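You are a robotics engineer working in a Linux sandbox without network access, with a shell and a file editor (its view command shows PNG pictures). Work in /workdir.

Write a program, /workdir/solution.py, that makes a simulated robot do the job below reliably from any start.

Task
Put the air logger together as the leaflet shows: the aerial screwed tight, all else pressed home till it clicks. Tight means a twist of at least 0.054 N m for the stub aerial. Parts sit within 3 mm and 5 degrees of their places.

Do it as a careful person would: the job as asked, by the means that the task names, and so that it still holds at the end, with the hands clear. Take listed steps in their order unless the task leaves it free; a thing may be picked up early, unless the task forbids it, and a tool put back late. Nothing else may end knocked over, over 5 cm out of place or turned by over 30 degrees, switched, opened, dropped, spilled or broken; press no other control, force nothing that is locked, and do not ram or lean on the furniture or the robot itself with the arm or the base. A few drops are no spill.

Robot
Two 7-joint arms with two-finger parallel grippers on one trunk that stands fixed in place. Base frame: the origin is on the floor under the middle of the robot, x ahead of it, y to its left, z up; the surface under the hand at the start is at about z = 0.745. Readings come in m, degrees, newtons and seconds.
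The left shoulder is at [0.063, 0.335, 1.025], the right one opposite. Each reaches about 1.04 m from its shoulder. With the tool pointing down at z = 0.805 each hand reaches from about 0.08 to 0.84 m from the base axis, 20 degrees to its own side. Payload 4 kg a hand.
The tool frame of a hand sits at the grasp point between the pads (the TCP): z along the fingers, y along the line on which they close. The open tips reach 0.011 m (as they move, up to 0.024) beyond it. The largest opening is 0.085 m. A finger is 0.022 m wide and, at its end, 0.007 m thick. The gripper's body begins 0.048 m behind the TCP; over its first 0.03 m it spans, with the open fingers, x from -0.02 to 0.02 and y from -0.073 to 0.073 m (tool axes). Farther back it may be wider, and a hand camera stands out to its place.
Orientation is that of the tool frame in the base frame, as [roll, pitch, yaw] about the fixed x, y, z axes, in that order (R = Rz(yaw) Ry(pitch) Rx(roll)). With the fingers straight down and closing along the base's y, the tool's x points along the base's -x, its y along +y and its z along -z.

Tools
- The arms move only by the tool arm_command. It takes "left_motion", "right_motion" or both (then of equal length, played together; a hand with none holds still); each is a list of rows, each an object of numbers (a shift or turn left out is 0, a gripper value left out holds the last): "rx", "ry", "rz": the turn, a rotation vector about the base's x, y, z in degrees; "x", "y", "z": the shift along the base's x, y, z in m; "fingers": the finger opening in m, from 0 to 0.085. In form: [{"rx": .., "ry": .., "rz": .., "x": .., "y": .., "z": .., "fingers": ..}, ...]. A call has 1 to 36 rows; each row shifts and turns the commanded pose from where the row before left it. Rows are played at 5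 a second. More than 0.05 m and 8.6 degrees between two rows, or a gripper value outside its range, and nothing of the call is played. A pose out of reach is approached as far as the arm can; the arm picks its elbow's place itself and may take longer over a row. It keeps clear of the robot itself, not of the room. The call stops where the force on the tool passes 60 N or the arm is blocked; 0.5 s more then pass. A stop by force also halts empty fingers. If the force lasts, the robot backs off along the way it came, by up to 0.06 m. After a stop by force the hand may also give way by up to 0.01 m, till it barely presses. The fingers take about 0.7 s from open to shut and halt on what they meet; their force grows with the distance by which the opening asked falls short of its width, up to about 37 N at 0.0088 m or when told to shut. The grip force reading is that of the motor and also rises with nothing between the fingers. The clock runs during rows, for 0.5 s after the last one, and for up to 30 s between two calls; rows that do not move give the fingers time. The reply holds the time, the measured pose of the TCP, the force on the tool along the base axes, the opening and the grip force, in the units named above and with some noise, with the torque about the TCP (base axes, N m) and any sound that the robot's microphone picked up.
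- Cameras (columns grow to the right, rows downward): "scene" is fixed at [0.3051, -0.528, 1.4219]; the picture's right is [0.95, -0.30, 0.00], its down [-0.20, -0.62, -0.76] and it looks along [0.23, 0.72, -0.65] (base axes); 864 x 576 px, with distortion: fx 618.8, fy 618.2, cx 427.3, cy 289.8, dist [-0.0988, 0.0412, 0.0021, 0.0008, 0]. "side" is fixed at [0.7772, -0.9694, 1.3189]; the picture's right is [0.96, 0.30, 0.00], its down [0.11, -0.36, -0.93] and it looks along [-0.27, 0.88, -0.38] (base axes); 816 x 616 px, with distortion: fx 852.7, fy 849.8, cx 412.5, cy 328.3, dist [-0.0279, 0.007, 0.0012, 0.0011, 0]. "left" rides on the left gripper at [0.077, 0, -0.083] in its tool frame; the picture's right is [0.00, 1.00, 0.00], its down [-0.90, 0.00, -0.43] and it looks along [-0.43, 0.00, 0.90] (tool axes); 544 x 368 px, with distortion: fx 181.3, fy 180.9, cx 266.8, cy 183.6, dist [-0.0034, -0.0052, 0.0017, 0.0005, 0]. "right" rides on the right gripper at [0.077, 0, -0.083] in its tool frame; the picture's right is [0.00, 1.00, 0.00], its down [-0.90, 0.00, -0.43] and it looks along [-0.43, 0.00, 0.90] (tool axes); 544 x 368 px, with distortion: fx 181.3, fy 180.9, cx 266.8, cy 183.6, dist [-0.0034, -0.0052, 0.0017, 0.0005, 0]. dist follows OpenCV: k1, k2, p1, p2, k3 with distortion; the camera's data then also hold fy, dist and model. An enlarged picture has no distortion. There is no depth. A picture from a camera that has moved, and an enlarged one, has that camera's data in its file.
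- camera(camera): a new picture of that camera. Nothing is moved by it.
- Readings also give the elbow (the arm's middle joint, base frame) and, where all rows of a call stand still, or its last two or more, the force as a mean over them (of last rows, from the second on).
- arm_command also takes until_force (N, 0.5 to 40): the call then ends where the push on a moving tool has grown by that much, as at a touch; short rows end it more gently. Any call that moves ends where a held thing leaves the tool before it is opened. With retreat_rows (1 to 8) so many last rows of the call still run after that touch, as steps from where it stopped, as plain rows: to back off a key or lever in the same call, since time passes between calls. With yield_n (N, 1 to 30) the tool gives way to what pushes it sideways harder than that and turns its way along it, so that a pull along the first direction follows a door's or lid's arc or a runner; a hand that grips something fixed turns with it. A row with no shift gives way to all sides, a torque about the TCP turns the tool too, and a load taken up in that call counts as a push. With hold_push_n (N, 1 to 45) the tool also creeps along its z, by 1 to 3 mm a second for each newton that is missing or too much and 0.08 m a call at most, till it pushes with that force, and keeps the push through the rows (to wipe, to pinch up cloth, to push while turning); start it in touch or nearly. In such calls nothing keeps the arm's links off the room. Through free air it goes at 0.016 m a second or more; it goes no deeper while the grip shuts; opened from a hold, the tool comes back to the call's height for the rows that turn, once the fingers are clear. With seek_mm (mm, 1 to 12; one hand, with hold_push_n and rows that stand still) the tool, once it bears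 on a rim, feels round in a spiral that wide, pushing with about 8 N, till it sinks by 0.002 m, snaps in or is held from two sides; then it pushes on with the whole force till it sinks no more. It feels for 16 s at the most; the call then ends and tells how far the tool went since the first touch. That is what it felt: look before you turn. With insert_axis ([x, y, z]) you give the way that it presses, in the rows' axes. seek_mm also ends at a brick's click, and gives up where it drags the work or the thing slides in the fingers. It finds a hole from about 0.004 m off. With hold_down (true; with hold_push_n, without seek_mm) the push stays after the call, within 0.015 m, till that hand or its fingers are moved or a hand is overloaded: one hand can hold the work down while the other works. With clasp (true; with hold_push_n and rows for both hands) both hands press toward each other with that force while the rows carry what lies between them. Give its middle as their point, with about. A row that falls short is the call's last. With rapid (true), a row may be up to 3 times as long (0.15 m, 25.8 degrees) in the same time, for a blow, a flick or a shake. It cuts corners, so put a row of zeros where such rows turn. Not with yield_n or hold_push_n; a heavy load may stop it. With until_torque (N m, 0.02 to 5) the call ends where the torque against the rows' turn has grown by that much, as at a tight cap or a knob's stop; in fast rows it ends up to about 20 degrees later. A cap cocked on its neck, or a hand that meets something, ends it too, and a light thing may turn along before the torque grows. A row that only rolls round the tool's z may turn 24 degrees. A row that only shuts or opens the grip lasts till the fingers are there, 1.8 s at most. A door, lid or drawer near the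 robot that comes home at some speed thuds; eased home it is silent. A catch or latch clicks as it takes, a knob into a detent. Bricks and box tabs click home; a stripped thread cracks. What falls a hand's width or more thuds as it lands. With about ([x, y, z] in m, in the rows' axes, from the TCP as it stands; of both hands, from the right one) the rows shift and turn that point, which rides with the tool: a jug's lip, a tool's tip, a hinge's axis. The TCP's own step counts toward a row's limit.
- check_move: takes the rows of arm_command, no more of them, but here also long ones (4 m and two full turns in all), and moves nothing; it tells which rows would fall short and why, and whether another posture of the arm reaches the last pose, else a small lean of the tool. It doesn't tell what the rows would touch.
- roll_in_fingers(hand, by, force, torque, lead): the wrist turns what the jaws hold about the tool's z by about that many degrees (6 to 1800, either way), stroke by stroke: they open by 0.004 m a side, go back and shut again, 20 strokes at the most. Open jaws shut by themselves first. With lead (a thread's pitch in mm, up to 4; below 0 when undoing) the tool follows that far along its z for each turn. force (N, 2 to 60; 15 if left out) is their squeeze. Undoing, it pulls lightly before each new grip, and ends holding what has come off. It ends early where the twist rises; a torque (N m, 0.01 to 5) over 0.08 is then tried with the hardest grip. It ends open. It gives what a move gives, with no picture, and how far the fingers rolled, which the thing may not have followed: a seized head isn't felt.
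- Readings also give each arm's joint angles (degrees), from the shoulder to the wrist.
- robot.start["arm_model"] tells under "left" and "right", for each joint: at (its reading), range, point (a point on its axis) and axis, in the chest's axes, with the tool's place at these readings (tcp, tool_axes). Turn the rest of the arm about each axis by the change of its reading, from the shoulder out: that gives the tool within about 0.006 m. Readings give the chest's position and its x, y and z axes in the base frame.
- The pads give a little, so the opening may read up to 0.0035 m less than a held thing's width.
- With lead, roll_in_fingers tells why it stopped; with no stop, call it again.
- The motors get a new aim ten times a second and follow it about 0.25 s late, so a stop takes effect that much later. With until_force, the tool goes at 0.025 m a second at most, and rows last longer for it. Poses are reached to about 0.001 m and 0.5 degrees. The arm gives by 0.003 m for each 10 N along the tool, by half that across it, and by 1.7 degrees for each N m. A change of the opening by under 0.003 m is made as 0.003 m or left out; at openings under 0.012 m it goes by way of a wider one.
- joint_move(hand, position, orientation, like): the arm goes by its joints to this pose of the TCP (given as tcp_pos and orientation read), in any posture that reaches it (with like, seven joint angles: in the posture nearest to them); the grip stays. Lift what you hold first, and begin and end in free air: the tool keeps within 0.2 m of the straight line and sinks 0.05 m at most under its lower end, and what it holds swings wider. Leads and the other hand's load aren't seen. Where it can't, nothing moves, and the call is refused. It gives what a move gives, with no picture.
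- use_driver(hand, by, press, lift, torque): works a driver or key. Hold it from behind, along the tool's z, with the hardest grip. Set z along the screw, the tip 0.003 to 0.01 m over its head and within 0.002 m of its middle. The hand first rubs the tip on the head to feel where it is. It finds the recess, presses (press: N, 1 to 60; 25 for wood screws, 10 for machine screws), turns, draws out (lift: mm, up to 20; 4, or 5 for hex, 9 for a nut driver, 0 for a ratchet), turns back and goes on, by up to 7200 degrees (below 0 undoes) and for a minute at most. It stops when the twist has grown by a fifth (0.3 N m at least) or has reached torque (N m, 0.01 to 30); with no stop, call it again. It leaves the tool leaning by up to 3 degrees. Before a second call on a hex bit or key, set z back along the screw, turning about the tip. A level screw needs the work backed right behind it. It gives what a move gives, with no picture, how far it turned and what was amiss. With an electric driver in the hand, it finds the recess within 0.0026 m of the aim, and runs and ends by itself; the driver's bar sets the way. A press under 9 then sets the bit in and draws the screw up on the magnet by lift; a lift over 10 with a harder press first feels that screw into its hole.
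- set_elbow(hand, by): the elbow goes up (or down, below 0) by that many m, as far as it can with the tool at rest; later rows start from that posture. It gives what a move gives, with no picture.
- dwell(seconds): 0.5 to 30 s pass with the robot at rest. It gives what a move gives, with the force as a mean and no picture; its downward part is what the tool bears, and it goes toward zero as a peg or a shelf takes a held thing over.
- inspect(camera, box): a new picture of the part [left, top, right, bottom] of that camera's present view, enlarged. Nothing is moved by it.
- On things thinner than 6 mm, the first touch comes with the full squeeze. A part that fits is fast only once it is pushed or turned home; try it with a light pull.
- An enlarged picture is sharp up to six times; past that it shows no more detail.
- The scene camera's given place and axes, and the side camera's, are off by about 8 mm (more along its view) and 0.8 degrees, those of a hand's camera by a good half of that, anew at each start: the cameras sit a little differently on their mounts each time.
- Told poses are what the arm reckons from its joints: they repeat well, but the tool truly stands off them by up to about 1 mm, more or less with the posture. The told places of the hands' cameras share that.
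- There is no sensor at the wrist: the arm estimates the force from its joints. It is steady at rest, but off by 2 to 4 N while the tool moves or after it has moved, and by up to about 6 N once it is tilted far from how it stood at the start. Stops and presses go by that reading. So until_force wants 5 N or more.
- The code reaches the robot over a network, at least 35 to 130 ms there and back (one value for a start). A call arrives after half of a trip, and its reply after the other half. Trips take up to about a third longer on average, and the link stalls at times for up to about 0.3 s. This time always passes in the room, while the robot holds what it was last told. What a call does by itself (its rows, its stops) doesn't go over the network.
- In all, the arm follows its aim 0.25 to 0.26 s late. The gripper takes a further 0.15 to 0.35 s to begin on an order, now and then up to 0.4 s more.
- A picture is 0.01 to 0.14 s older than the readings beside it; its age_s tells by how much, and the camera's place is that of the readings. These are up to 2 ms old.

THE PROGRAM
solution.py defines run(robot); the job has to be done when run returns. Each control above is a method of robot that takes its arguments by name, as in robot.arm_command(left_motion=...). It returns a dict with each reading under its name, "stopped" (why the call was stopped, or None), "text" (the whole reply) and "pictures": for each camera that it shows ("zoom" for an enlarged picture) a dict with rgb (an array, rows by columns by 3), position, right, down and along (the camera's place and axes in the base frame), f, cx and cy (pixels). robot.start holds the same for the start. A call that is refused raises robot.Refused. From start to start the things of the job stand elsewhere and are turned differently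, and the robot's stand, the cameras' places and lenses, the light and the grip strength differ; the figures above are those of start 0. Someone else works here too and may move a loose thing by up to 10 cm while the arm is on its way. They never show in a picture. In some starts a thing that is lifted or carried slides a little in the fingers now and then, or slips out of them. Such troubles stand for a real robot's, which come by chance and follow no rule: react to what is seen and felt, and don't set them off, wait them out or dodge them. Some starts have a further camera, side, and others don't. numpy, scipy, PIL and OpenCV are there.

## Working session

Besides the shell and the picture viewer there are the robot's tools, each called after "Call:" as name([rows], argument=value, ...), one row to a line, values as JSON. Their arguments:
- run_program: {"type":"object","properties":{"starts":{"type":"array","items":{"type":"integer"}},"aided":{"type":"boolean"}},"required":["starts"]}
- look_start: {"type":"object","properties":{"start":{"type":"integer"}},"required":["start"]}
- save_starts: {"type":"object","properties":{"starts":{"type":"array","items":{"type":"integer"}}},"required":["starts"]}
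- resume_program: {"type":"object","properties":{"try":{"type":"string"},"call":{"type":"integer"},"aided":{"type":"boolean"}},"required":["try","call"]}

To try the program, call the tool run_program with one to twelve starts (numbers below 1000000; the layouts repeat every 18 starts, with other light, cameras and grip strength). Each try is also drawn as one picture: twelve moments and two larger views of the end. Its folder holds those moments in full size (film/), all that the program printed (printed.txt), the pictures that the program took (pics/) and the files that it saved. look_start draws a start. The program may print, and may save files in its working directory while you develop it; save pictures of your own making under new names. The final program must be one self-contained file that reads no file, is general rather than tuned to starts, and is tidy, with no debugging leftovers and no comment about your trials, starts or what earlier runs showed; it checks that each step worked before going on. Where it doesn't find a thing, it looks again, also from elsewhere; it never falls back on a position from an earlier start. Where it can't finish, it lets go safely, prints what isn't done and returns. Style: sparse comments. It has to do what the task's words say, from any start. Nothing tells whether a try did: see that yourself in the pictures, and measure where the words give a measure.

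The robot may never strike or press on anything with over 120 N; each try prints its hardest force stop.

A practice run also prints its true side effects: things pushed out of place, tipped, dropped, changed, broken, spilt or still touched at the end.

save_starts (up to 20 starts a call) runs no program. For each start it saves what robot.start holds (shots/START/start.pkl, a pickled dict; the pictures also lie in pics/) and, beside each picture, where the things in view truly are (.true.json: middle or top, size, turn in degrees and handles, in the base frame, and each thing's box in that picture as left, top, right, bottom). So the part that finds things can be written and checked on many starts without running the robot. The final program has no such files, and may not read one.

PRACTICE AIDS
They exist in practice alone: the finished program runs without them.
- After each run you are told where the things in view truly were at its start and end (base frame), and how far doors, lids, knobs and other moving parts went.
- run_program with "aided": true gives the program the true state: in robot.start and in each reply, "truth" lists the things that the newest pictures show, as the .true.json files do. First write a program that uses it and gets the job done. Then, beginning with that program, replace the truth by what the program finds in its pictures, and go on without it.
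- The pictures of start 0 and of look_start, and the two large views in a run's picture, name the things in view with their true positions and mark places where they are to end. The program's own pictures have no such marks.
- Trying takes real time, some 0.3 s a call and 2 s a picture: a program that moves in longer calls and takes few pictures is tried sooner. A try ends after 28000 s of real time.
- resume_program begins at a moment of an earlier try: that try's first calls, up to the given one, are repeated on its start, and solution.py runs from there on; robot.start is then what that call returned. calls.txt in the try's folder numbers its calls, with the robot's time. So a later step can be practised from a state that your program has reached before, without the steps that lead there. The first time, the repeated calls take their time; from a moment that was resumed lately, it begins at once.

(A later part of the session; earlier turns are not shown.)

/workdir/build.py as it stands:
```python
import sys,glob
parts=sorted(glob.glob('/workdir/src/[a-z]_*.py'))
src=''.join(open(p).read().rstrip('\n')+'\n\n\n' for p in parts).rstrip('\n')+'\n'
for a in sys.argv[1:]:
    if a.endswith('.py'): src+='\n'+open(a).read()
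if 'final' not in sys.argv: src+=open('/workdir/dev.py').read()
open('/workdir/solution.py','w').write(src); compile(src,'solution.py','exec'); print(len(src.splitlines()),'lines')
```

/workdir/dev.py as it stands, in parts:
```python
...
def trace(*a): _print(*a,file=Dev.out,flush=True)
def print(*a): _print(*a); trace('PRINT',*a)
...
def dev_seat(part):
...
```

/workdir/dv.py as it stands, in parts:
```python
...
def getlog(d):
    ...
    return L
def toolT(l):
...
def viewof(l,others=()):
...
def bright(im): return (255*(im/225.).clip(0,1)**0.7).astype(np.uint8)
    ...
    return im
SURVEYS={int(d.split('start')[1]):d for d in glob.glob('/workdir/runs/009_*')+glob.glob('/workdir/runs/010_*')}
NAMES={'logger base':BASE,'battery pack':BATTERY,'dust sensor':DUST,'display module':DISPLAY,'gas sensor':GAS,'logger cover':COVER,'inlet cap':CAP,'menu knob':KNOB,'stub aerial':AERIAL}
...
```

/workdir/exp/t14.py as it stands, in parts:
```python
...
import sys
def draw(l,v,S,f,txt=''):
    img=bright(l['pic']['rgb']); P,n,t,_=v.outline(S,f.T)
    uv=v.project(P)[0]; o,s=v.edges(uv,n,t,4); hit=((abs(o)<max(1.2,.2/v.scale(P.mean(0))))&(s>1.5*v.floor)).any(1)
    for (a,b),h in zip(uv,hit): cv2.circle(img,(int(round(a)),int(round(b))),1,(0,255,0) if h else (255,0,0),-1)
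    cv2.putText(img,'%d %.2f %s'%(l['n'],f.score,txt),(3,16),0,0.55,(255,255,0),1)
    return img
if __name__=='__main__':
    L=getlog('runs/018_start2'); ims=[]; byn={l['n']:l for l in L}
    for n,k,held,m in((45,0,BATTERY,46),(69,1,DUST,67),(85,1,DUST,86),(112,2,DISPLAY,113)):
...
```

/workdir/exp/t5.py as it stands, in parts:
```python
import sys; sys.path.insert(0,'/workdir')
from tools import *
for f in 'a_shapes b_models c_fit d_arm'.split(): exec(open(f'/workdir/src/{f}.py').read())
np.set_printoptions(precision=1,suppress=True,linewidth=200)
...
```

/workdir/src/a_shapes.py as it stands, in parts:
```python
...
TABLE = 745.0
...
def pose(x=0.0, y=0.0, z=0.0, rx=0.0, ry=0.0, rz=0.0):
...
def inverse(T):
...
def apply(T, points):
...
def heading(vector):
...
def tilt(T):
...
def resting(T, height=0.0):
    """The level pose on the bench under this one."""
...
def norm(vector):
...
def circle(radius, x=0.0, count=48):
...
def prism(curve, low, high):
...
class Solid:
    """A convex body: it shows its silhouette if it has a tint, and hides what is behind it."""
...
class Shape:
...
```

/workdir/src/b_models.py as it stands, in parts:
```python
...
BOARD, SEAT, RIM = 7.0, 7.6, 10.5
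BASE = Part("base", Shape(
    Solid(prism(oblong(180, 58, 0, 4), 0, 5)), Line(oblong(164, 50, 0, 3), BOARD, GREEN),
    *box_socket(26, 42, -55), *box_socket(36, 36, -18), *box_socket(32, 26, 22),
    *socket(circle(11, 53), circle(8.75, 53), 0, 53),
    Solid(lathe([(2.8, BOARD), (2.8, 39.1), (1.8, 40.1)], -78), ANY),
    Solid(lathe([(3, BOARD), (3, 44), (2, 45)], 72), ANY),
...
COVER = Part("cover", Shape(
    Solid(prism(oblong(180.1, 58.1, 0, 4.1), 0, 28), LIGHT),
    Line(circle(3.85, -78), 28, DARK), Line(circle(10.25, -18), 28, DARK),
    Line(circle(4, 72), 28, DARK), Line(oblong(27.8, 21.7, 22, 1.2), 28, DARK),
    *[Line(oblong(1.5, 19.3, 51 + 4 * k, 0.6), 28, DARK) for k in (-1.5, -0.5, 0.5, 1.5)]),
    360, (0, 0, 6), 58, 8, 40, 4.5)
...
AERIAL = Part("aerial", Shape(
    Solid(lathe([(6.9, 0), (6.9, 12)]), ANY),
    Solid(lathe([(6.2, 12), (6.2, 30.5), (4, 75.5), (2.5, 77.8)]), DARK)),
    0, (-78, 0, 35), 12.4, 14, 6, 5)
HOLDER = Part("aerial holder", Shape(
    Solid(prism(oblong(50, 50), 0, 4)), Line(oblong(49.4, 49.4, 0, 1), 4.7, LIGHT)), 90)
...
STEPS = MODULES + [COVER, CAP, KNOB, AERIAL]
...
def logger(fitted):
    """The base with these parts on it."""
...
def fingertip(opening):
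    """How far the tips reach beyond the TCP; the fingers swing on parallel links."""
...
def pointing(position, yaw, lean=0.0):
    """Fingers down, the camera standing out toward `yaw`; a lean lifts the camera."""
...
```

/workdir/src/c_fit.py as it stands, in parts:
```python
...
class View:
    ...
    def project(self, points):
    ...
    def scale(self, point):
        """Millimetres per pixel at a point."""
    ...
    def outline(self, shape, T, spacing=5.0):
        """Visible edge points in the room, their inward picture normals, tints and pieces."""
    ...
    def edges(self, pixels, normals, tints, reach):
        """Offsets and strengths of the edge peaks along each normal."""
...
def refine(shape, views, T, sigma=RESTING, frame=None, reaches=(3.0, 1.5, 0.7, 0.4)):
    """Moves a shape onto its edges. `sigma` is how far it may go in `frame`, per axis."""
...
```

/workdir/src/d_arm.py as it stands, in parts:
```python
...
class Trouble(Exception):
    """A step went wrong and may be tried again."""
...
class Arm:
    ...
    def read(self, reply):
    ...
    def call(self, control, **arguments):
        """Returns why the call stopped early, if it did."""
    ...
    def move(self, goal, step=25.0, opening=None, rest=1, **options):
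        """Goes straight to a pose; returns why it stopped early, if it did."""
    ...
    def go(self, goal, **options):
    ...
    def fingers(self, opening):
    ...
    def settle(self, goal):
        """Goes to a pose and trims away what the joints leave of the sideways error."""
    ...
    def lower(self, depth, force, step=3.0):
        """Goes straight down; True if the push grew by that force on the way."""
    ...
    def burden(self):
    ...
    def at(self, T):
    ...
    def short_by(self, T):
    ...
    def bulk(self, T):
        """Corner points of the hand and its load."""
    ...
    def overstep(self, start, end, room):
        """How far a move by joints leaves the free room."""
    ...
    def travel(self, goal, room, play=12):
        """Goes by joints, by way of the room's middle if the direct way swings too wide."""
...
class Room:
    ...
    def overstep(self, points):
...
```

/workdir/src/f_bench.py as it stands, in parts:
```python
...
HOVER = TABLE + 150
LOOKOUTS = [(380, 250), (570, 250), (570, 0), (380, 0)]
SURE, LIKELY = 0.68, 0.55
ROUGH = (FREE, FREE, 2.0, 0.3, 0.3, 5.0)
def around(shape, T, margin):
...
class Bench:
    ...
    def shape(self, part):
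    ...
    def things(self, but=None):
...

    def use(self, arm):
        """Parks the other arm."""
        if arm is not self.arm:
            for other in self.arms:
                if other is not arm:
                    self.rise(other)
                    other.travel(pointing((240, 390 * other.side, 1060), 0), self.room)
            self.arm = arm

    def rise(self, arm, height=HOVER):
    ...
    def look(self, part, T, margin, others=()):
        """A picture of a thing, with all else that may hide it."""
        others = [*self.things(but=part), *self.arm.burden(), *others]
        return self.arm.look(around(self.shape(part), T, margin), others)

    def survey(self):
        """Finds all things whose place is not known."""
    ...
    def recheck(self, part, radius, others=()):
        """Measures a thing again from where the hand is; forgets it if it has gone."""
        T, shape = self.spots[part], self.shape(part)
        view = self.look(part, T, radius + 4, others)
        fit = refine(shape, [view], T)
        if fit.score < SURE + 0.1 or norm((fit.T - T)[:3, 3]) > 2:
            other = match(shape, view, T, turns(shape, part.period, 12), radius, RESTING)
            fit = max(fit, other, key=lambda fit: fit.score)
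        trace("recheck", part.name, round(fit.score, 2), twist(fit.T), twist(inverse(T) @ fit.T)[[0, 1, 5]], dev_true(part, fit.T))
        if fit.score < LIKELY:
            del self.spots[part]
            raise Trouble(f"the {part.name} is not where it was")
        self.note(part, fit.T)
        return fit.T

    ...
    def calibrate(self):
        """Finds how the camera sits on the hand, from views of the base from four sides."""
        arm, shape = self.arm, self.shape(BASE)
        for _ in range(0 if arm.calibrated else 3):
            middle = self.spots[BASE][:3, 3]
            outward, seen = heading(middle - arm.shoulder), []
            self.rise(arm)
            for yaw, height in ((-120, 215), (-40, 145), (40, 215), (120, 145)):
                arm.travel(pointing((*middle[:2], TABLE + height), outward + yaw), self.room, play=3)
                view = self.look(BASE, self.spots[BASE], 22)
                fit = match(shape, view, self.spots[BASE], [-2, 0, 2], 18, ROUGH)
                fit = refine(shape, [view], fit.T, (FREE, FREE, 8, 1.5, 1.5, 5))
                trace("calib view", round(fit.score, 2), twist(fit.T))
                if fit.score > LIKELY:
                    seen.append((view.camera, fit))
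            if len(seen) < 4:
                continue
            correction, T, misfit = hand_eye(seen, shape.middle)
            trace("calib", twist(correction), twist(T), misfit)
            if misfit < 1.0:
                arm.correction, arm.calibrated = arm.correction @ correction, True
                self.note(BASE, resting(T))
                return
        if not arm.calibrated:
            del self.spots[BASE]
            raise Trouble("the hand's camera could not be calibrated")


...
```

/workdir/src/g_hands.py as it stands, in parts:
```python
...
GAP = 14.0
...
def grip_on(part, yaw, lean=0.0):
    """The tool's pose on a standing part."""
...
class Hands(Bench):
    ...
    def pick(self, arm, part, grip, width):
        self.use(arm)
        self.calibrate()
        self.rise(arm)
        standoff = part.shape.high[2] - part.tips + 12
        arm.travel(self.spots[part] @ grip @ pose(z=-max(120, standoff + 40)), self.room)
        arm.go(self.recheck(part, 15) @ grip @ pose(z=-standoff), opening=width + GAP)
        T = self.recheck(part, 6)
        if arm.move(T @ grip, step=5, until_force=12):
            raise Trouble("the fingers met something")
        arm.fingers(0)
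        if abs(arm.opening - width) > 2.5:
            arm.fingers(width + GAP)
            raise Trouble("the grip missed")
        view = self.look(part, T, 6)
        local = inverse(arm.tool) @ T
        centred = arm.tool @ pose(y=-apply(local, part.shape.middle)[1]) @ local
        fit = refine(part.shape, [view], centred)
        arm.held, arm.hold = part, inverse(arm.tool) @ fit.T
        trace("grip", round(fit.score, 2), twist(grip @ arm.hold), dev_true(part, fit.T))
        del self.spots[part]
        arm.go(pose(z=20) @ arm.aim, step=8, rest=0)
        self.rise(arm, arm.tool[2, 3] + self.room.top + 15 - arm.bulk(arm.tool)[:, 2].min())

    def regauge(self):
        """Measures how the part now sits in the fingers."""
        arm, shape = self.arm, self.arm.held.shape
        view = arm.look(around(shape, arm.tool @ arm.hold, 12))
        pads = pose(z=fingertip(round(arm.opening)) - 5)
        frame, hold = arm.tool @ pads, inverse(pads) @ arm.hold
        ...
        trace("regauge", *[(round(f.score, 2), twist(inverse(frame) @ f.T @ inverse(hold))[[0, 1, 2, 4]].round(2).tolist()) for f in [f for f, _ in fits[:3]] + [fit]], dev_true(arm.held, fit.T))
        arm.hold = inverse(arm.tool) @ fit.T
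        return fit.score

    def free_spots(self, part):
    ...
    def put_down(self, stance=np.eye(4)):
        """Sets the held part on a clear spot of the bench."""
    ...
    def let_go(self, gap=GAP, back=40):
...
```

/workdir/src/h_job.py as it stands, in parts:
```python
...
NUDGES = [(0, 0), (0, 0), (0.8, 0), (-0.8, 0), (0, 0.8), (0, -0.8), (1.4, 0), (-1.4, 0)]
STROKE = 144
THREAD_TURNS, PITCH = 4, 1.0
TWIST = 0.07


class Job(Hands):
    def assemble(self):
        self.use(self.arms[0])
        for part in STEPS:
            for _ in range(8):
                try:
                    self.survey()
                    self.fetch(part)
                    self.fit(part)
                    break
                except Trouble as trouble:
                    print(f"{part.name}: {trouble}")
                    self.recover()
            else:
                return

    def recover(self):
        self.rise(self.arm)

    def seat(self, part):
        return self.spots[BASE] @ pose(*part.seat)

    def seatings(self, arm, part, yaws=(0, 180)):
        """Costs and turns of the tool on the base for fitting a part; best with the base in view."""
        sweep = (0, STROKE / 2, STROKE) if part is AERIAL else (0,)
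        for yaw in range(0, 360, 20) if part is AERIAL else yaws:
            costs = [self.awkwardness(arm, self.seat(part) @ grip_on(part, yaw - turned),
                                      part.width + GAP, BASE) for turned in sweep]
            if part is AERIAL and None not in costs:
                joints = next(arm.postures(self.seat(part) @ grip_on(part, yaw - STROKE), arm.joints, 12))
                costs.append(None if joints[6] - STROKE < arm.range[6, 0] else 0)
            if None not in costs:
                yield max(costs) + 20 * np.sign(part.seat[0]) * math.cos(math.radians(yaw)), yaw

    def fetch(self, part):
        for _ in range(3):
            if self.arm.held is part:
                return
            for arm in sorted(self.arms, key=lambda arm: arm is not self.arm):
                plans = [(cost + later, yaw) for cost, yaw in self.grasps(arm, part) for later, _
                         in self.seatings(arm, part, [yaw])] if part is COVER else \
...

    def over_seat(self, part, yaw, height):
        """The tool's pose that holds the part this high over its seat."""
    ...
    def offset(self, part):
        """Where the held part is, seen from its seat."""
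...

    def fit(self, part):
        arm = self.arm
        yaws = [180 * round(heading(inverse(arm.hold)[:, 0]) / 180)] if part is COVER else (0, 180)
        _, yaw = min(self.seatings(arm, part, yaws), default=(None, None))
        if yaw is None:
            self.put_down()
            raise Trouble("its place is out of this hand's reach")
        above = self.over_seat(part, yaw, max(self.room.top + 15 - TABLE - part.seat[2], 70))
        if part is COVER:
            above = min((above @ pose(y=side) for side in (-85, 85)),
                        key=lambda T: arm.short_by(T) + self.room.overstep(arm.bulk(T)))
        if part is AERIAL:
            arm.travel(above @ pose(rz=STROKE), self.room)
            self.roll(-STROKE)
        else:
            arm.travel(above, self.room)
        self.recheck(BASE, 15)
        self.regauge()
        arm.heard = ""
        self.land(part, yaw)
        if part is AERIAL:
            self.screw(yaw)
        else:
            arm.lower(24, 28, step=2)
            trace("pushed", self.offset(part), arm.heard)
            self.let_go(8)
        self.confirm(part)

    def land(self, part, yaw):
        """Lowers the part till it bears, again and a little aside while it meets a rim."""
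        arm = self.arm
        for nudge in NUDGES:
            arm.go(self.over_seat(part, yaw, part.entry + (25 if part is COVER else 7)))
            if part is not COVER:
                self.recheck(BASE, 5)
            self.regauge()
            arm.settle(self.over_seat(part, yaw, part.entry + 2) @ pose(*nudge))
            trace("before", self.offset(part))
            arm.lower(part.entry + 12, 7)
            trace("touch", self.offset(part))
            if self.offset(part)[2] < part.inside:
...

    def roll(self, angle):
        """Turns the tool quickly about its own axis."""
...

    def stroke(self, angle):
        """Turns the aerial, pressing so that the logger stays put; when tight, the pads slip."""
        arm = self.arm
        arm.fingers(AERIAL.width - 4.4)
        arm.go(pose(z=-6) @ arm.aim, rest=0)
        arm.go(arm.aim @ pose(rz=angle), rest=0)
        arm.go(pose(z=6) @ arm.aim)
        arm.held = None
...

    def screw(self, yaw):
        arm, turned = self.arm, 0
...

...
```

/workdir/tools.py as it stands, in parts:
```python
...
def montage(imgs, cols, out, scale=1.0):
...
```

```bash
cd /workdir; python - <<'EOF'
p='src/f_bench.py'; s=open(p).read()
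s=s.replace('''        others = [*self.things(but=part), *self.arm.burden(), *others]
        return self.arm.look(around(self.shape(part), T, margin), others)
''','''        arm, points = self.arm, around(self.shape(part), T, margin)
        if arm.tool[2, 3] < TABLE + 100:
            local = apply(inverse(arm.tool), points)
            local[:, 0] = np.maximum(local[:, 0], min(-30, local[:, 0].max() - 135))
            points = apply(arm.tool, local)
        return arm.look(points, [*self.things(but=part), *arm.burden(), *others])
''')
s=s.replace('''        if fit.score < LIKELY:
            del self.spots[part]
            raise Trouble(f"the {part.name} is not where it was")
''','''        if fit.score < (FAINT if norm((fit.T - T)[:3, 3]) < 1.5 else LIKELY):
            self.forget(part)
            raise Trouble(f"the {part.name} is not where it was")
''')
s=s.replace('SURE, LIKELY = 0.68, 0.55','SURE, LIKELY, FAINT = 0.68, 0.55, 0.42')
s=s.replace('''    def use(self, arm):''','''    def forget(self, *parts):
        for part in parts + (HOLDER,) * (AERIAL in parts):
            self.spots.pop(part, None)

    def use(self, arm):''')
s=s.replace('''            del self.spots[BASE]
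''','''            self.forget(BASE)
''')
open(p,'w').write(s)

p='src/g_hands.py'; s=open(p).read()
s=s.replace('''        if arm.move(T @ grip, step=5, until_force=12):
            raise Trouble("the fingers met something")
''','''        if arm.move(T @ grip, step=5, until_force=12):
            self.forget(*self.spots)
            raise Trouble("the fingers met something")
''')
open(p,'w').write(s)

p='src/h_job.py'; s=open(p).read()
a=s.index('class Job'); b=s.index('    def seat(self')
s=s[:a]+'''class Job(Hands):
    def assemble(self):
        """Returns the parts that could not be fitted."""
        for step, part in enumerate(STEPS):
            if not self.install(part):
                return STEPS[step:]
        return []

    def install(self, part):
        for attempt in range(ATTEMPTS):
            try:
                if attempt:
                    self.back_off()
                self.use(self.arm or self.arms[0])
                self.survey()
                if part not in self.fitted:
                    self.fetch(part)
                    self.fit(part)
                self.fasten(part)
                return True
            except Trouble as trouble:
                print(f"{part.name}: {trouble}")
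        return False

    def back_off(self):
        arm = self.arm or self.arms[0]
        if not arm.held:
            arm.fingers(arm.opening + 8)
        self.rise(arm)

    def withdraw(self):
        """Leaves the hand empty and clear of everything."""
        try:
            if self.arm.held:
                self.put_down()
            self.rise(self.arm, HOVER + 70)
        except Trouble as trouble:
            print(f"while withdrawing: {trouble}")

'''+s[b:]
a=s.index('    def fit(self, part)'); b=s.index('    def roll(self')
s=s[:a]+'''    def fit(self, part):
        """Carries the held part to its seat and leaves it there."""
        arm = self.arm
        yaws = [180 * round(heading(inverse(arm.hold)[:, 0]) / 180)] if part is COVER else (0, 180)
        _, yaw = min(self.seatings(arm, part, yaws), default=(None, None))
        if yaw is None:
            self.put_down()
            raise Trouble("its place is out of this hand's reach")
        above = self.over_seat(part, yaw, max(self.room.top + 15 - TABLE - part.seat[2], 70))
        if part is COVER:
            above = min((above @ pose(y=side) for side in (-85, 85)),
                        key=lambda T: arm.short_by(T) + self.room.overstep(arm.bulk(T)))
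        if part is AERIAL:
            arm.travel(above @ pose(rz=STROKE * 0.6), self.room)
            self.roll(-STROKE * 0.6)
        else:
            arm.travel(above, self.room)
        self.recheck(BASE, 15)
        if not self.regauge() or not self.land(part, yaw):
            self.put_down()
            raise Trouble("it has to be taken afresh")
        self.fitted += (part,)
        if part is AERIAL:
            self.stroke(STROKE)
        else:
            self.let_go(8)

    def land(self, part, yaw):
        """Lowers the part till it bears and pushes it in; again, a little aside, if it meets a rim."""
        arm = self.arm
        for attempt, nudge in enumerate(NUDGES):
            arm.go(self.over_seat(part, yaw, part.entry + (25 if part is COVER else 7)))
            if part is not COVER:
                self.recheck(BASE, 5)
            if not self.regauge():
                break
            arm.settle(self.over_seat(part, yaw, part.entry + 2) @ pose(*nudge))
            trace("before", self.offset(part))
            arm.heard = ""
            arm.lower(part.entry + 12, 7)
            trace("touch", self.offset(part), arm.heard)
            if part is AERIAL:
                if self.offset(part)[2] < part.inside + 0.1 * attempt:
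                    return True
            elif self.offset(part)[2] < part.inside + 0.7 * attempt or self.clicked():
                arm.lower(24, PUSH, step=2)
                trace("pushed", self.offset(part), arm.heard)
                if self.clicked():
                    return True
                arm.go(pose(z=0.5) @ arm.tool)
                if self.regauge() and self.offset(part)[2] < part.inside - 0.7:
                    return True
        return False

    def clicked(self):
        heard = self.arm.heard
        return max(heard.rfind("snap"), heard.rfind("click")) > heard.rfind("pop")

    def fasten(self, part):
        """Sees that a part on its seat is home, and works on it till it is."""
        if part is AERIAL:
            self.screw()
        for _ in range(3):
            height = self.standing_height(part)
            if part is AERIAL or self.clicked():
                if height is None or height < HOME:
                    return
                if part is AERIAL:
                    raise Trouble("it is tight but not down")
            elif height is None:
                self.fitted = self.fitted[:-1]
                raise Trouble("it is not on its seat")
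            if self.press(part) and height < HOME:
                return
        raise Trouble("it does not go home")

    def standing_height(self, part):
        """How far over its seat a part is seen to stand; None if it is not made out."""
        T = self.recheck(BASE, 8) @ pose(*part.seat)
        rest = logger(self.fitted[:-1]), self.spots[BASE]
        rims = [] if part.rim is None else [(Shape(Solid(prism(part.rim, BOARD, RIM))), rest[1])]
        view = self.arm.look(around(part.shape, T, 8), rims + [rest] * (part is not COVER))
        fit = max((refine(part.shape, [view], T @ pose(z=height), SEATED, T @ pose(z=height))
                   for height in (0, 3)), key=lambda fit: fit.score)
        trace("DONE", part.name, self.arm.heard.split(), round(fit.score, 2), "height", (inverse(T) @ fit.T)[:3, 3], dev_seat(part))
        return (inverse(T) @ fit.T)[2, 3] if fit.score > LIKELY else None

    def press(self, part):
        """Presses on top of a part with the shut fingers; True if the full force was reached."""
        arm = self.arm
        _, yaw = min(self.seatings(arm, part), default=(0, 0))
        top = self.seat(part) @ pose(x=-45 * (part is COVER), z=part.shape.high[2] + fingertip(0))
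        if not arm.at(top @ pointing((0, 0, 20), yaw)):
            self.rise(arm)
            arm.travel(top @ pointing((0, 0, 90), yaw), self.room)
        arm.fingers(0)
        arm.go(top @ pointing((0, 0, 14), yaw))
        pressed = arm.lower(45, PUSH + 8, step=2)
        arm.go(top @ pointing((0, 0, 20), yaw))
        arm.fingers(part.width + GAP)
        return pressed

'''+s[b:]
a=s.index('    def screw(self')
s=s[:a]+'''    def screw(self):
        """Turns the aerial down its thread till the twist is felt to be high enough."""
        arm = self.arm
        yaw = heading((inverse(self.seat(AERIAL)) @ arm.tool)[:, 0]) + STROKE
        if arm.tool[2, 3] > HOVER - 30:
            _, yaw = min(self.seatings(arm, AERIAL), default=(0, yaw))
            arm.fingers(AERIAL.width + GAP)
            arm.travel(self.seat(AERIAL) @ pose(z=85) @ grip_on(AERIAL, yaw - STROKE), self.room)
            self.recheck(BASE, 15)
            if self.standing_height(AERIAL) is None:
                self.fitted = self.fitted[:-1]
                raise Trouble("it is not on its post")
            arm.go(self.seat(AERIAL) @ pose(z=2) @ grip_on(AERIAL, yaw - STROKE), step=8)
        for turned in range(STROKE, 360 * (THREAD_TURNS + 3), STROKE):
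            self.roll(-STROKE)
            height = max(0.0, PITCH * (THREAD_TURNS - turned / 360))
            arm.go(self.seat(AERIAL) @ pose(z=height) @ grip_on(AERIAL, yaw))
            trace("stroke", turned, arm.joints, dev_seat(AERIAL))
            if turned > 360 * THREAD_TURNS:
                stopped = arm.call("roll_in_fingers", hand=arm.hand, by=12, force=30, torque=TWIST, lead=PITCH)
                trace("roll", stopped)
                if stopped and "twist" in stopped:
                    arm.go(self.seat(AERIAL) @ grip_on(AERIAL, yaw - 30))
                    self.stroke(24)
                    arm.go(pose(z=75) @ arm.aim)
                    return
                arm.go(self.seat(AERIAL) @ grip_on(AERIAL, yaw))
            self.stroke(STROKE)
        raise Trouble("it does not come tight")


def run(robot):
    job = Job(robot)
    left = job.assemble()
    job.withdraw()
    print("Not fitted: " + ", ".join(part.name for part in left) if left else "The logger is assembled.")
'''
s=s.replace('''TWIST = 0.07
''','''TWIST = 0.07
ATTEMPTS = 7
PUSH = 28
HOME = 1.2
SEATED = (0.02, 0.02, 3.0, 0.005, 0.005, 0.02)
''')
s=s.replace('''        arm.fingers(AERIAL.width - 4.4)
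''','''        arm.fingers(AERIAL.width - 4.4)
        if arm.opening < AERIAL.width - 3:
            raise Trouble("the fingers closed on nothing")
''')
open(p,'w').write(s)

p='src/g_hands.py'; s=open(p).read()
s=s.replace('"""Measures how the part now sits in the fingers."""','"""Measures how the part now sits in the fingers; False if that is too far off to go on."""')
s=s.replace('''        arm.hold = inverse(arm.tool) @ fit.T
        return fit.score
''','''        if fit.score > FAINT:
            arm.hold = inverse(arm.tool) @ fit.T
        return fit.score > FAINT and tilt(arm.hold) > 165
''')
open(p,'w').write(s)
p='src/b_models.py'; s=open(p).read()
s=s.replace('0, (-78, 0, 35), 12.4, 14, 6, 5)','0, (-78, 0, 35), 12.4, 14, 6, 4.6)')
open(p,'w').write(s)
EOF
python build.py; cat > exp/t15.py <<'EOF'
exec(open('/workdir/exp/t14.py').read().split("if __name__")[0].split('\n',1)[0]); exec(open('/workdir/exp/t14.py').read().split("if __name__")[0].split('\n',1)[1])
ims=[]
for d in ('018_start0','018_start1'):
    L=getlog('runs/'+d); k=0
    for a,l in zip(L,L[1:]):
        if 'confirm' in l['who']:
            part=STEPS[k]; k+=1
            va=viewof(a); va.camera=pose(z=-1)@va.camera
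            fb=refine(logger(tuple(STEPS[:k])),[va],resting(max(a['fits'],key=lambda f:f['score'])['T'])); B=fb.T; T=B@pose(*part.seat)
            rest=logger(tuple(STEPS[:k-1])),B
            rims = [] if part.rim is None else [(Shape(Solid(prism(part.rim, BOARD, RIM))), B)]
            v=viewof(l,rims+[rest]*(part is not COVER)); v.camera=pose(z=-1)@v.camera
            f=max((refine(part.shape,[v],T@pose(z=h),SEATED,T@pose(z=h)) for h in(0,3)),key=lambda f:f.score)
            print(d,part.name,round(fb.score,2),round(f.score,2),(inverse(T)@f.T)[:3,3]); ims.append(draw(l,v,part.shape,f))
montage(ims,4,'pics/m.png',0.65)
EOF
python exp/t15.py
```

```text
1467 linesTraceback (most recent call last):
  File "/workdir/exp/t15.py", line 1, in <module>
    exec(open('/workdir/exp/t14.py').read().split("if __name__")[0].split('\n',1)[0]); exec(open('/workdir/exp/t14.py').read().split("if __name__")[0].split('\n',1)[1])
    ~~~~^^^^^^^^^^^^^^^^^^^^^^^^^^^^^^^^^^^^^^^^^^^^^^^^^^^^^^^^^^^^^^^^^^^^^^^^^^^^^
  File "<string>", line 1
    exec(open('/workdir/dv.py').read().split("
                                             ^
SyntaxError: unterminated string literal (detected at line 1)
```

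View /workdir/pics/m.png

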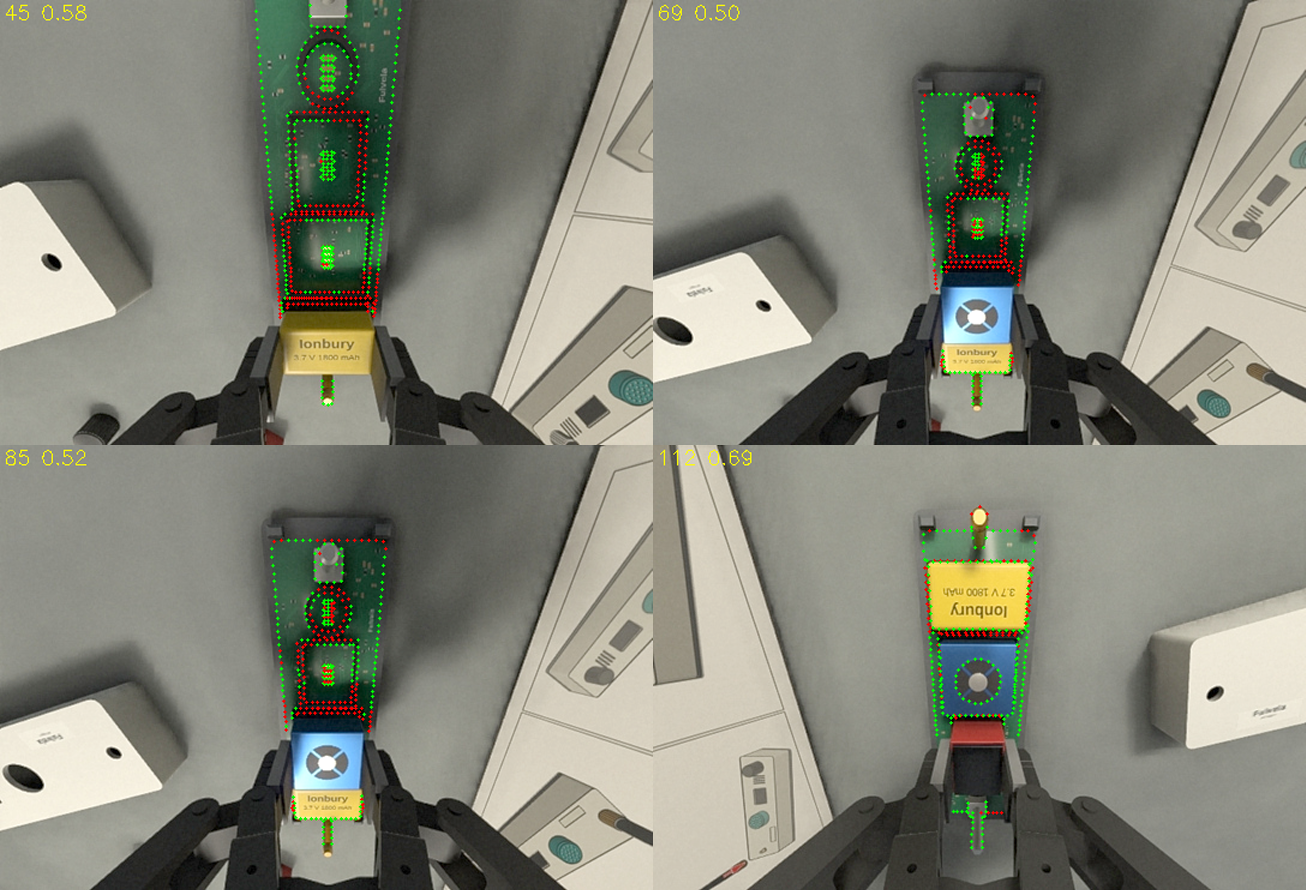

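```bash
cd /workdir; python - <<'EOF'
s=open('dv.py').read()
add='''def draw(l,v,S,f,txt=''):
    img=bright(l['pic']['rgb']); P,n,t,_=v.outline(S,f.T)
    if len(P):
        uv=v.project(P)[0]; o,s=v.edges(uv,n,t,4); hit=((abs(o)<max(1.2,.2/v.scale(P.mean(0))))&(s>1.5*v.floor)).any(1)
        for (a,b),h in zip(uv,hit): cv2.circle(img,(int(round(a)),int(round(b))),1,(0,255,0) if h else (255,0,0),-1)
    cv2.putText(img,'%d %.2f %s'%(l['n'],f.score,txt),(3,16),0,0.55,(255,255,0),1)
    return img
'''
if 'def draw(' not in s: s=s.replace('SURVEYS=',add+'SURVEYS=',1)
open('dv.py','w').write(s)
t=open('exp/t15.py').read().split('\n',1)[1]
open('exp/t15.py','w').write("import sys; sys.path.insert(0,'/workdir')\nfrom dv import *\n"+t)
EOF
python exp/t15.py
```

```text
018_start0 battery 0.76 1.0 [-0.02 -0.01  0.21]
018_start0 dust sensor 0.81 0.82 [-0.   -0.05  0.04]
018_start0 display 0.79 0.36 [-0.    0.01  0.  ]
018_start0 gas sensor 0.77 0.46 [ 0.    0.02 -0.24]
018_start0 cover 0.94 0.96 [-0.    0.01  0.13]
018_start0 inlet cap 0.97 0.57 [ 0.   -0.   -0.67]
018_start0 menu knob 1.0 0.65 [ 0.01  0.06 -0.2 ]
018_start0 aerial 0.94 0.81 [-0.08  0.01  0.7 ]
018_start1 battery 0.81 0.98 [ 0.   -0.07  0.49]
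018_start1 dust sensor 0.75 0.82 [ 0.   -0.04  0.45]
018_start1 display 0.84 0.93 [-0.    0.07  0.58]
018_start1 gas sensor 0.86 0.47 [-0.    0.02 -0.12]
018_start1 cover 0.98 0.96 [ 0.   -0.    0.29]
018_start1 inlet cap 0.96 0.92 [ 0.   -0.06 -0.02]
018_start1 menu knob 0.99 0.58 [-0.    0.04 -0.22]
018_start1 aerial 0.96 0.4 [-0.02 -0.02  0.29]
```

View /workdir/pics/m.png

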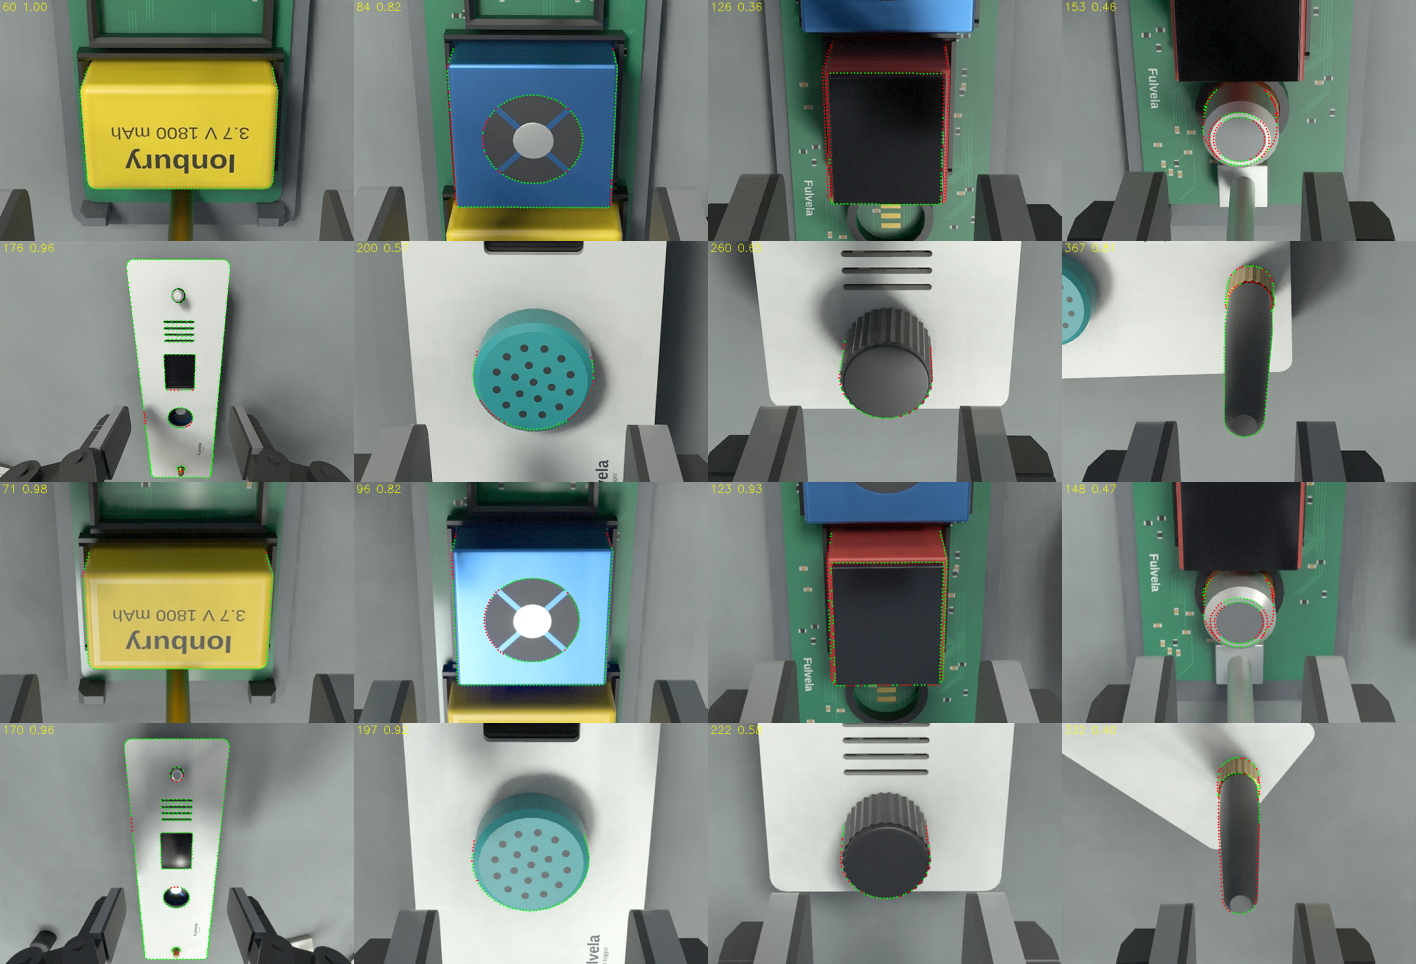

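```bash
cd /workdir; python - <<'EOF'
p='src/h_job.py'; s=open(p).read()
s=s.replace('''        fit = max((refine(part.shape, [view], T @ pose(z=height), SEATED, T @ pose(z=height))
                   for height in (0, 3)), key=lambda fit: fit.score)
''','''        frame = pose(*T[:3, 3], rz=heading(self.arm.tool[:, 0]))
        fit = max((refine(part.shape, [view], T @ pose(z=height), SEATED, frame)
                   for height in (0, 3)), key=lambda fit: fit.score)
''')
s=s.replace('SEATED = (0.02, 0.02, 3.0, 0.005, 0.005, 0.02)','SEATED = (0.03, 0.5, 3.0, 0.005, 0.005, 0.3)').replace('HOME = 1.2','HOME = 1.5')
s=s.replace('pose(x=-45 * (part is COVER), z=part','pose(z=part')
open(p,'w').write(s)
s=open('exp/t15.py').read().replace('SEATED,T@pose(z=h))','SEATED,pose(*T[:3,3],rz=heading(toolT(l)[:,0])))'); open('exp/t15.py','w').write(s)
EOF
python exp/t15.py; python build.py; python -m pyflakes solution.py 2>/dev/null | head
```

```text
018_start0 battery 0.76 1.0 [-0.04 -0.05  0.18]
018_start0 dust sensor 0.81 0.98 [-0.02 -0.24 -0.  ]
018_start0 display 0.79 0.96 [-0.01  0.45  0.03]
018_start0 gas sensor 0.77 0.87 [-0.    0.35 -0.22]
018_start0 cover 0.94 0.96 [-0.    0.04  0.12]
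018_start0 inlet cap 0.97 0.55 [ 0.   -0.05 -0.68]
018_start0 menu knob 1.0 0.97 [-0.01  0.27 -0.14]
018_start0 aerial 0.94 0.85 [-0.19  0.01  0.68]
018_start1 battery 0.81 1.0 [-0.01 -0.18  0.46]
018_start1 dust sensor 0.75 0.94 [-0.01 -0.2   0.4 ]
018_start1 display 0.84 0.98 [0.02 0.25 0.42]
018_start1 gas sensor 0.86 0.81 [ 0.01  0.32 -0.08]
018_start1 cover 0.98 0.96 [ 0.01 -0.01  0.29]
018_start1 inlet cap 0.96 0.95 [-0.   -0.23 -0.06]
018_start1 menu knob 0.99 0.9 [-0.    0.26 -0.25]
018_start1 aerial 0.96 0.88 [-0.27 -0.2   0.13]
1468 lines
```

Call:
run_program(starts=[2,4,6,7], aided=true)

```text
start 2: the program ran to its end; ended at 573 s after 372 calls; force stops 0; side effects: none; picture: runs/019_start2/film.png
truly, at the start (base frame, m): logger base middle [0.614, 0.249, 0.768], turned 84.0 degrees; battery pack middle [0.403, 0.361, 0.753], turned -115.0 degrees; dust sensor middle [0.471, 0.423, 0.753], turned 71.0 degrees; display module middle [0.546, 0.096, 0.757], turned -138.0 degrees; gas sensor middle [0.46, 0.074, 0.754], turned 53.0 degrees; logger cover middle [0.424, 0.232, 0.759], turned -169.0 degrees; inlet cap middle [0.508, -0.008, 0.753], turned -168.0 degrees; menu knob middle [0.445, 0.126, 0.753], turned -166.0 degrees; stub aerial middle [0.578, -0.01, 0.79], turned 59.0 degrees; aerial holder middle [0.578, -0.01, 0.752], turned -121.0 degrees; air logger leaflet middle [0.803, 0.13, 0.878], turned -96.0 degrees; steel thumb nut middle [0.495, -0.458, 0.849], turned -90.0 degrees; fan guard middle [0.495, -0.5, 0.839], turned -90.0 degrees; dust filter middle [0.495, -0.5, 0.831], turned -90.0 degrees
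truly, at the end (base frame, m): logger base middle [0.613, 0.25, 0.768], turned 84.0 degrees; battery pack middle [0.607, 0.195, 0.761], turned -96.0 degrees; dust sensor middle [0.611, 0.232, 0.761], turned 174.0 degrees; display module middle [0.616, 0.271, 0.764], turned 84.0 degrees; gas sensor middle [0.619, 0.302, 0.762], turned -18.0 degrees; logger cover middle [0.613, 0.25, 0.765], turned 84.0 degrees; inlet cap middle [0.611, 0.232, 0.782], turned -52.0 degrees; menu knob middle [0.621, 0.321, 0.788], turned 129.0 degrees; stub aerial middle [0.605, 0.172, 0.819], turned 175.0 degrees; air logger leaflet middle [0.803, 0.13, 0.878], turned -96.0 degrees; aerial holder middle [0.578, -0.01, 0.752], turned -121.0 degrees; dust filter middle [0.495, -0.5, 0.831], turned -90.0 degrees; fan shroud middle [0.495, -0.5, 0.822], turned -90.0 degrees; new fan middle [0.495, -0.5, 0.807], turned -90.0 degrees; file server middle [0.495, -0.5, 0.797], turned -90.0 degrees; clogged fan middle [0.385, -0.67, 0.755], turned -90.0 degrees
battery: it slipped out of the fingers
The logger is assembled.
real 860 cpu 47 pictures 108

start 4: the program ran to its end; ended at 424 s after 292 calls; force stops 0; side effects: none; picture: runs/019_start4/film.png
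truly, at the start (base frame, m): logger base middle [0.613, -0.099, 0.768], turned -86.0 degrees; battery pack middle [0.394, 0.379, 0.753], turned 48.0 degrees; dust sensor middle [0.379, 0.168, 0.753], turned -98.0 degrees; display module middle [0.451, 0.031, 0.757], turned -163.0 degrees; gas sensor middle [0.5, 0.106, 0.754], turned -26.0 degrees; logger cover middle [0.532, 0.223, 0.759], turned -173.0 degrees; inlet cap middle [0.544, 0.019, 0.753], turned -171.0 degrees; menu knob middle [0.346, 0.092, 0.753], turned -109.0 degrees; stub aerial middle [0.495, -0.093, 0.79], turned 78.0 degrees; steel thumb nut middle [0.495, -0.458, 0.849], turned -90.0 degrees; fan guard middle [0.495, -0.5, 0.839], turned -90.0 degrees; dust filter middle [0.495, -0.5, 0.831], turned -90.0 degrees; fan shroud middle [0.495, -0.5, 0.822], turned -90.0 degrees; aerial holder middle [0.495, -0.093, 0.752], turned -102.0 degrees; steel thumb nut middle [0.495, -0.542, 0.849], turned -90.0 degrees; file server middle [0.495, -0.5, 0.797], turned -90.0 degrees
truly, at the end (base frame, m): logger base middle [0.614, -0.098, 0.768], turned -86.0 degrees; battery pack middle [0.61, -0.044, 0.762], turned 93.0 degrees; dust sensor middle [0.379, 0.168, 0.753], turned -98.0 degrees; display module middle [0.451, 0.031, 0.757], turned -163.0 degrees; gas sensor middle [0.5, 0.106, 0.754], turned -26.0 degrees; logger cover middle [0.532, 0.223, 0.759], turned -173.0 degrees; inlet cap middle [0.544, 0.019, 0.753], turned -171.0 degrees; menu knob middle [0.346, 0.092, 0.753], turned -109.0 degrees; stub aerial middle [0.495, -0.093, 0.79], turned 78.0 degrees; air logger leaflet middle [0.792, 0.095, 0.878], turned -83.0 degrees; aerial holder middle [0.495, -0.093, 0.752], turned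 -102.0 degrees; dust filter middle [0.495, -0.5, 0.831], turned -90.0 degrees; fan shroud middle [0.495, -0.5, 0.822], turned -90.0 degrees; file server middle [0.495, -0.5, 0.797], turned -90.0 degrees; clogged fan middle [0.385, -0.67, 0.755], turned -90.0 degrees
battery: it slipped out of the fingers
battery: not found: battery
battery: not found: battery
battery: not found: battery
battery: not found: battery
battery: not found: battery
battery: not found: battery
Not fitted: battery, dust sensor, display, gas sensor, cover, inlet cap, menu knob, aerial
real 605 cpu 66 pictures 166

start 6: the program ran to its end; ended at 674 s after 489 calls; force stops 0; side effects: none; picture: runs/019_start6/film.png
truly, at the start (base frame, m): logger base middle [0.569, 0.143, 0.768], turned -91.0 degrees; battery pack middle [0.598, 0.335, 0.753], turned -161.0 degrees; dust sensor middle [0.503, 0.277, 0.753], turned 68.0 degrees; display module middle [0.457, 0.159, 0.757], turned 64.0 degrees; gas sensor middle [0.473, 0.082, 0.754], turned -50.0 degrees; logger cover middle [0.444, -0.13, 0.759], turned -127.0 degrees; inlet cap middle [0.604, -0.15, 0.753], turned -99.0 degrees; menu knob middle [0.665, 0.126, 0.753], turned 31.0 degrees; stub aerial middle [0.637, -0.04, 0.79], turned 57.0 degrees; aerial holder middle [0.637, -0.04, 0.752], turned -123.0 degrees; steel thumb nut middle [0.595, -0.458, 0.849], turned -90.0 degrees
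truly, at the end (base frame, m): logger base middle [0.568, 0.144, 0.768], turned -91.0 degrees; battery pack middle [0.569, 0.199, 0.761], turned 89.0 degrees; dust sensor middle [0.569, 0.162, 0.761], turned -1.0 degrees; display module middle [0.568, 0.122, 0.764], turned 89.0 degrees; gas sensor middle [0.567, 0.091, 0.762], turned 72.0 degrees; logger cover middle [0.568, 0.144, 0.765], turned -91.0 degrees; inlet cap middle [0.569, 0.161, 0.785], turned -139.0 degrees; menu knob middle [0.665, 0.126, 0.753], turned 31.0 degrees; stub aerial middle [0.637, -0.04, 0.79], turned 57.0 degrees; air logger leaflet middle [0.87, 0.148, 0.878], turned -102.0 degrees; aerial holder middle [0.637, -0.04, 0.752], turned -123.0 degrees
inlet cap: it is not on its seat
inlet cap: not found: inlet cap
inlet cap: not found: inlet cap
inlet cap: not found: inlet cap
inlet cap: not found: inlet cap
inlet cap: not found: inlet cap
inlet cap: not found: inlet cap
Not fitted: inlet cap, menu knob, aerial
real 940 cpu 66 pictures 225

start 7: the program ran to its end; ended at 596 s after 358 calls; force stops 0; side effects: none; picture: runs/019_start7/film.png
truly, at the start (base frame, m): logger base middle [0.631, 0.363, 0.768], turned -26.0 degrees; battery pack middle [0.464, 0.212, 0.753], turned -90.0 degrees; dust sensor middle [0.462, 0.321, 0.753], turned 21.0 degrees; display module middle [0.561, 0.202, 0.757], turned 155.0 degrees; gas sensor middle [0.577, 0.102, 0.754], turned -82.0 degrees; logger cover middle [0.724, 0.168, 0.759], turned 99.0 degrees; inlet cap middle [0.514, 0.078, 0.753], turned 7.0 degrees; menu knob middle [0.709, -0.022, 0.753], turned 24.0 degrees; stub aerial middle [0.586, -0.112, 0.79], turned 67.0 degrees; steel thumb nut middle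 [0.595, -0.542, 0.849], turned -90.0 degrees; fan guard middle [0.595, -0.5, 0.839], turned -90.0 degrees; steel thumb nut middle [0.595, -0.458, 0.849], turned -90.0 degrees; dust filter middle [0.595, -0.5, 0.831], turned -90.0 degrees; fan shroud middle [0.595, -0.5, 0.822], turned -90.0 degrees; new fan middle [0.595, -0.5, 0.807], turned -90.0 degrees; file server middle [0.595, -0.5, 0.797], turned -90.0 degrees
truly, at the end (base frame, m): logger base middle [0.624, 0.353, 0.768], turned -35.0 degrees; battery pack middle [0.579, 0.385, 0.761], turned -35.0 degrees; dust sensor middle [0.61, 0.364, 0.761], turned -35.0 degrees; display module middle [0.642, 0.341, 0.764], turned -35.0 degrees; gas sensor middle [0.668, 0.323, 0.762], turned 91.0 degrees; logger cover middle [0.624, 0.353, 0.765], turned -35.0 degrees; inlet cap middle [0.61, 0.364, 0.782], turned -2.0 degrees; menu knob middle [0.684, 0.312, 0.788], turned -156.0 degrees; stub aerial middle [0.56, 0.398, 0.819], turned 91.0 degrees; steel thumb nut middle [0.595, -0.458, 0.849], turned -90.0 degrees; fan guard middle [0.595, -0.5, 0.839], turned -90.0 degrees; dust filter middle [0.595, -0.5, 0.831], turned -90.0 degrees; steel thumb nut middle [0.595, -0.542, 0.849], turned -90.0 degrees; fan shroud middle [0.595, -0.5, 0.822], turned -90.0 degrees; new fan middle [0.595, -0.5, 0.807], turned -90.0 degrees
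battery: the battery is not where it was
menu knob: the menu knob is not where it was
The logger is assembled.
real 851 cpu 40 pictures 104
```

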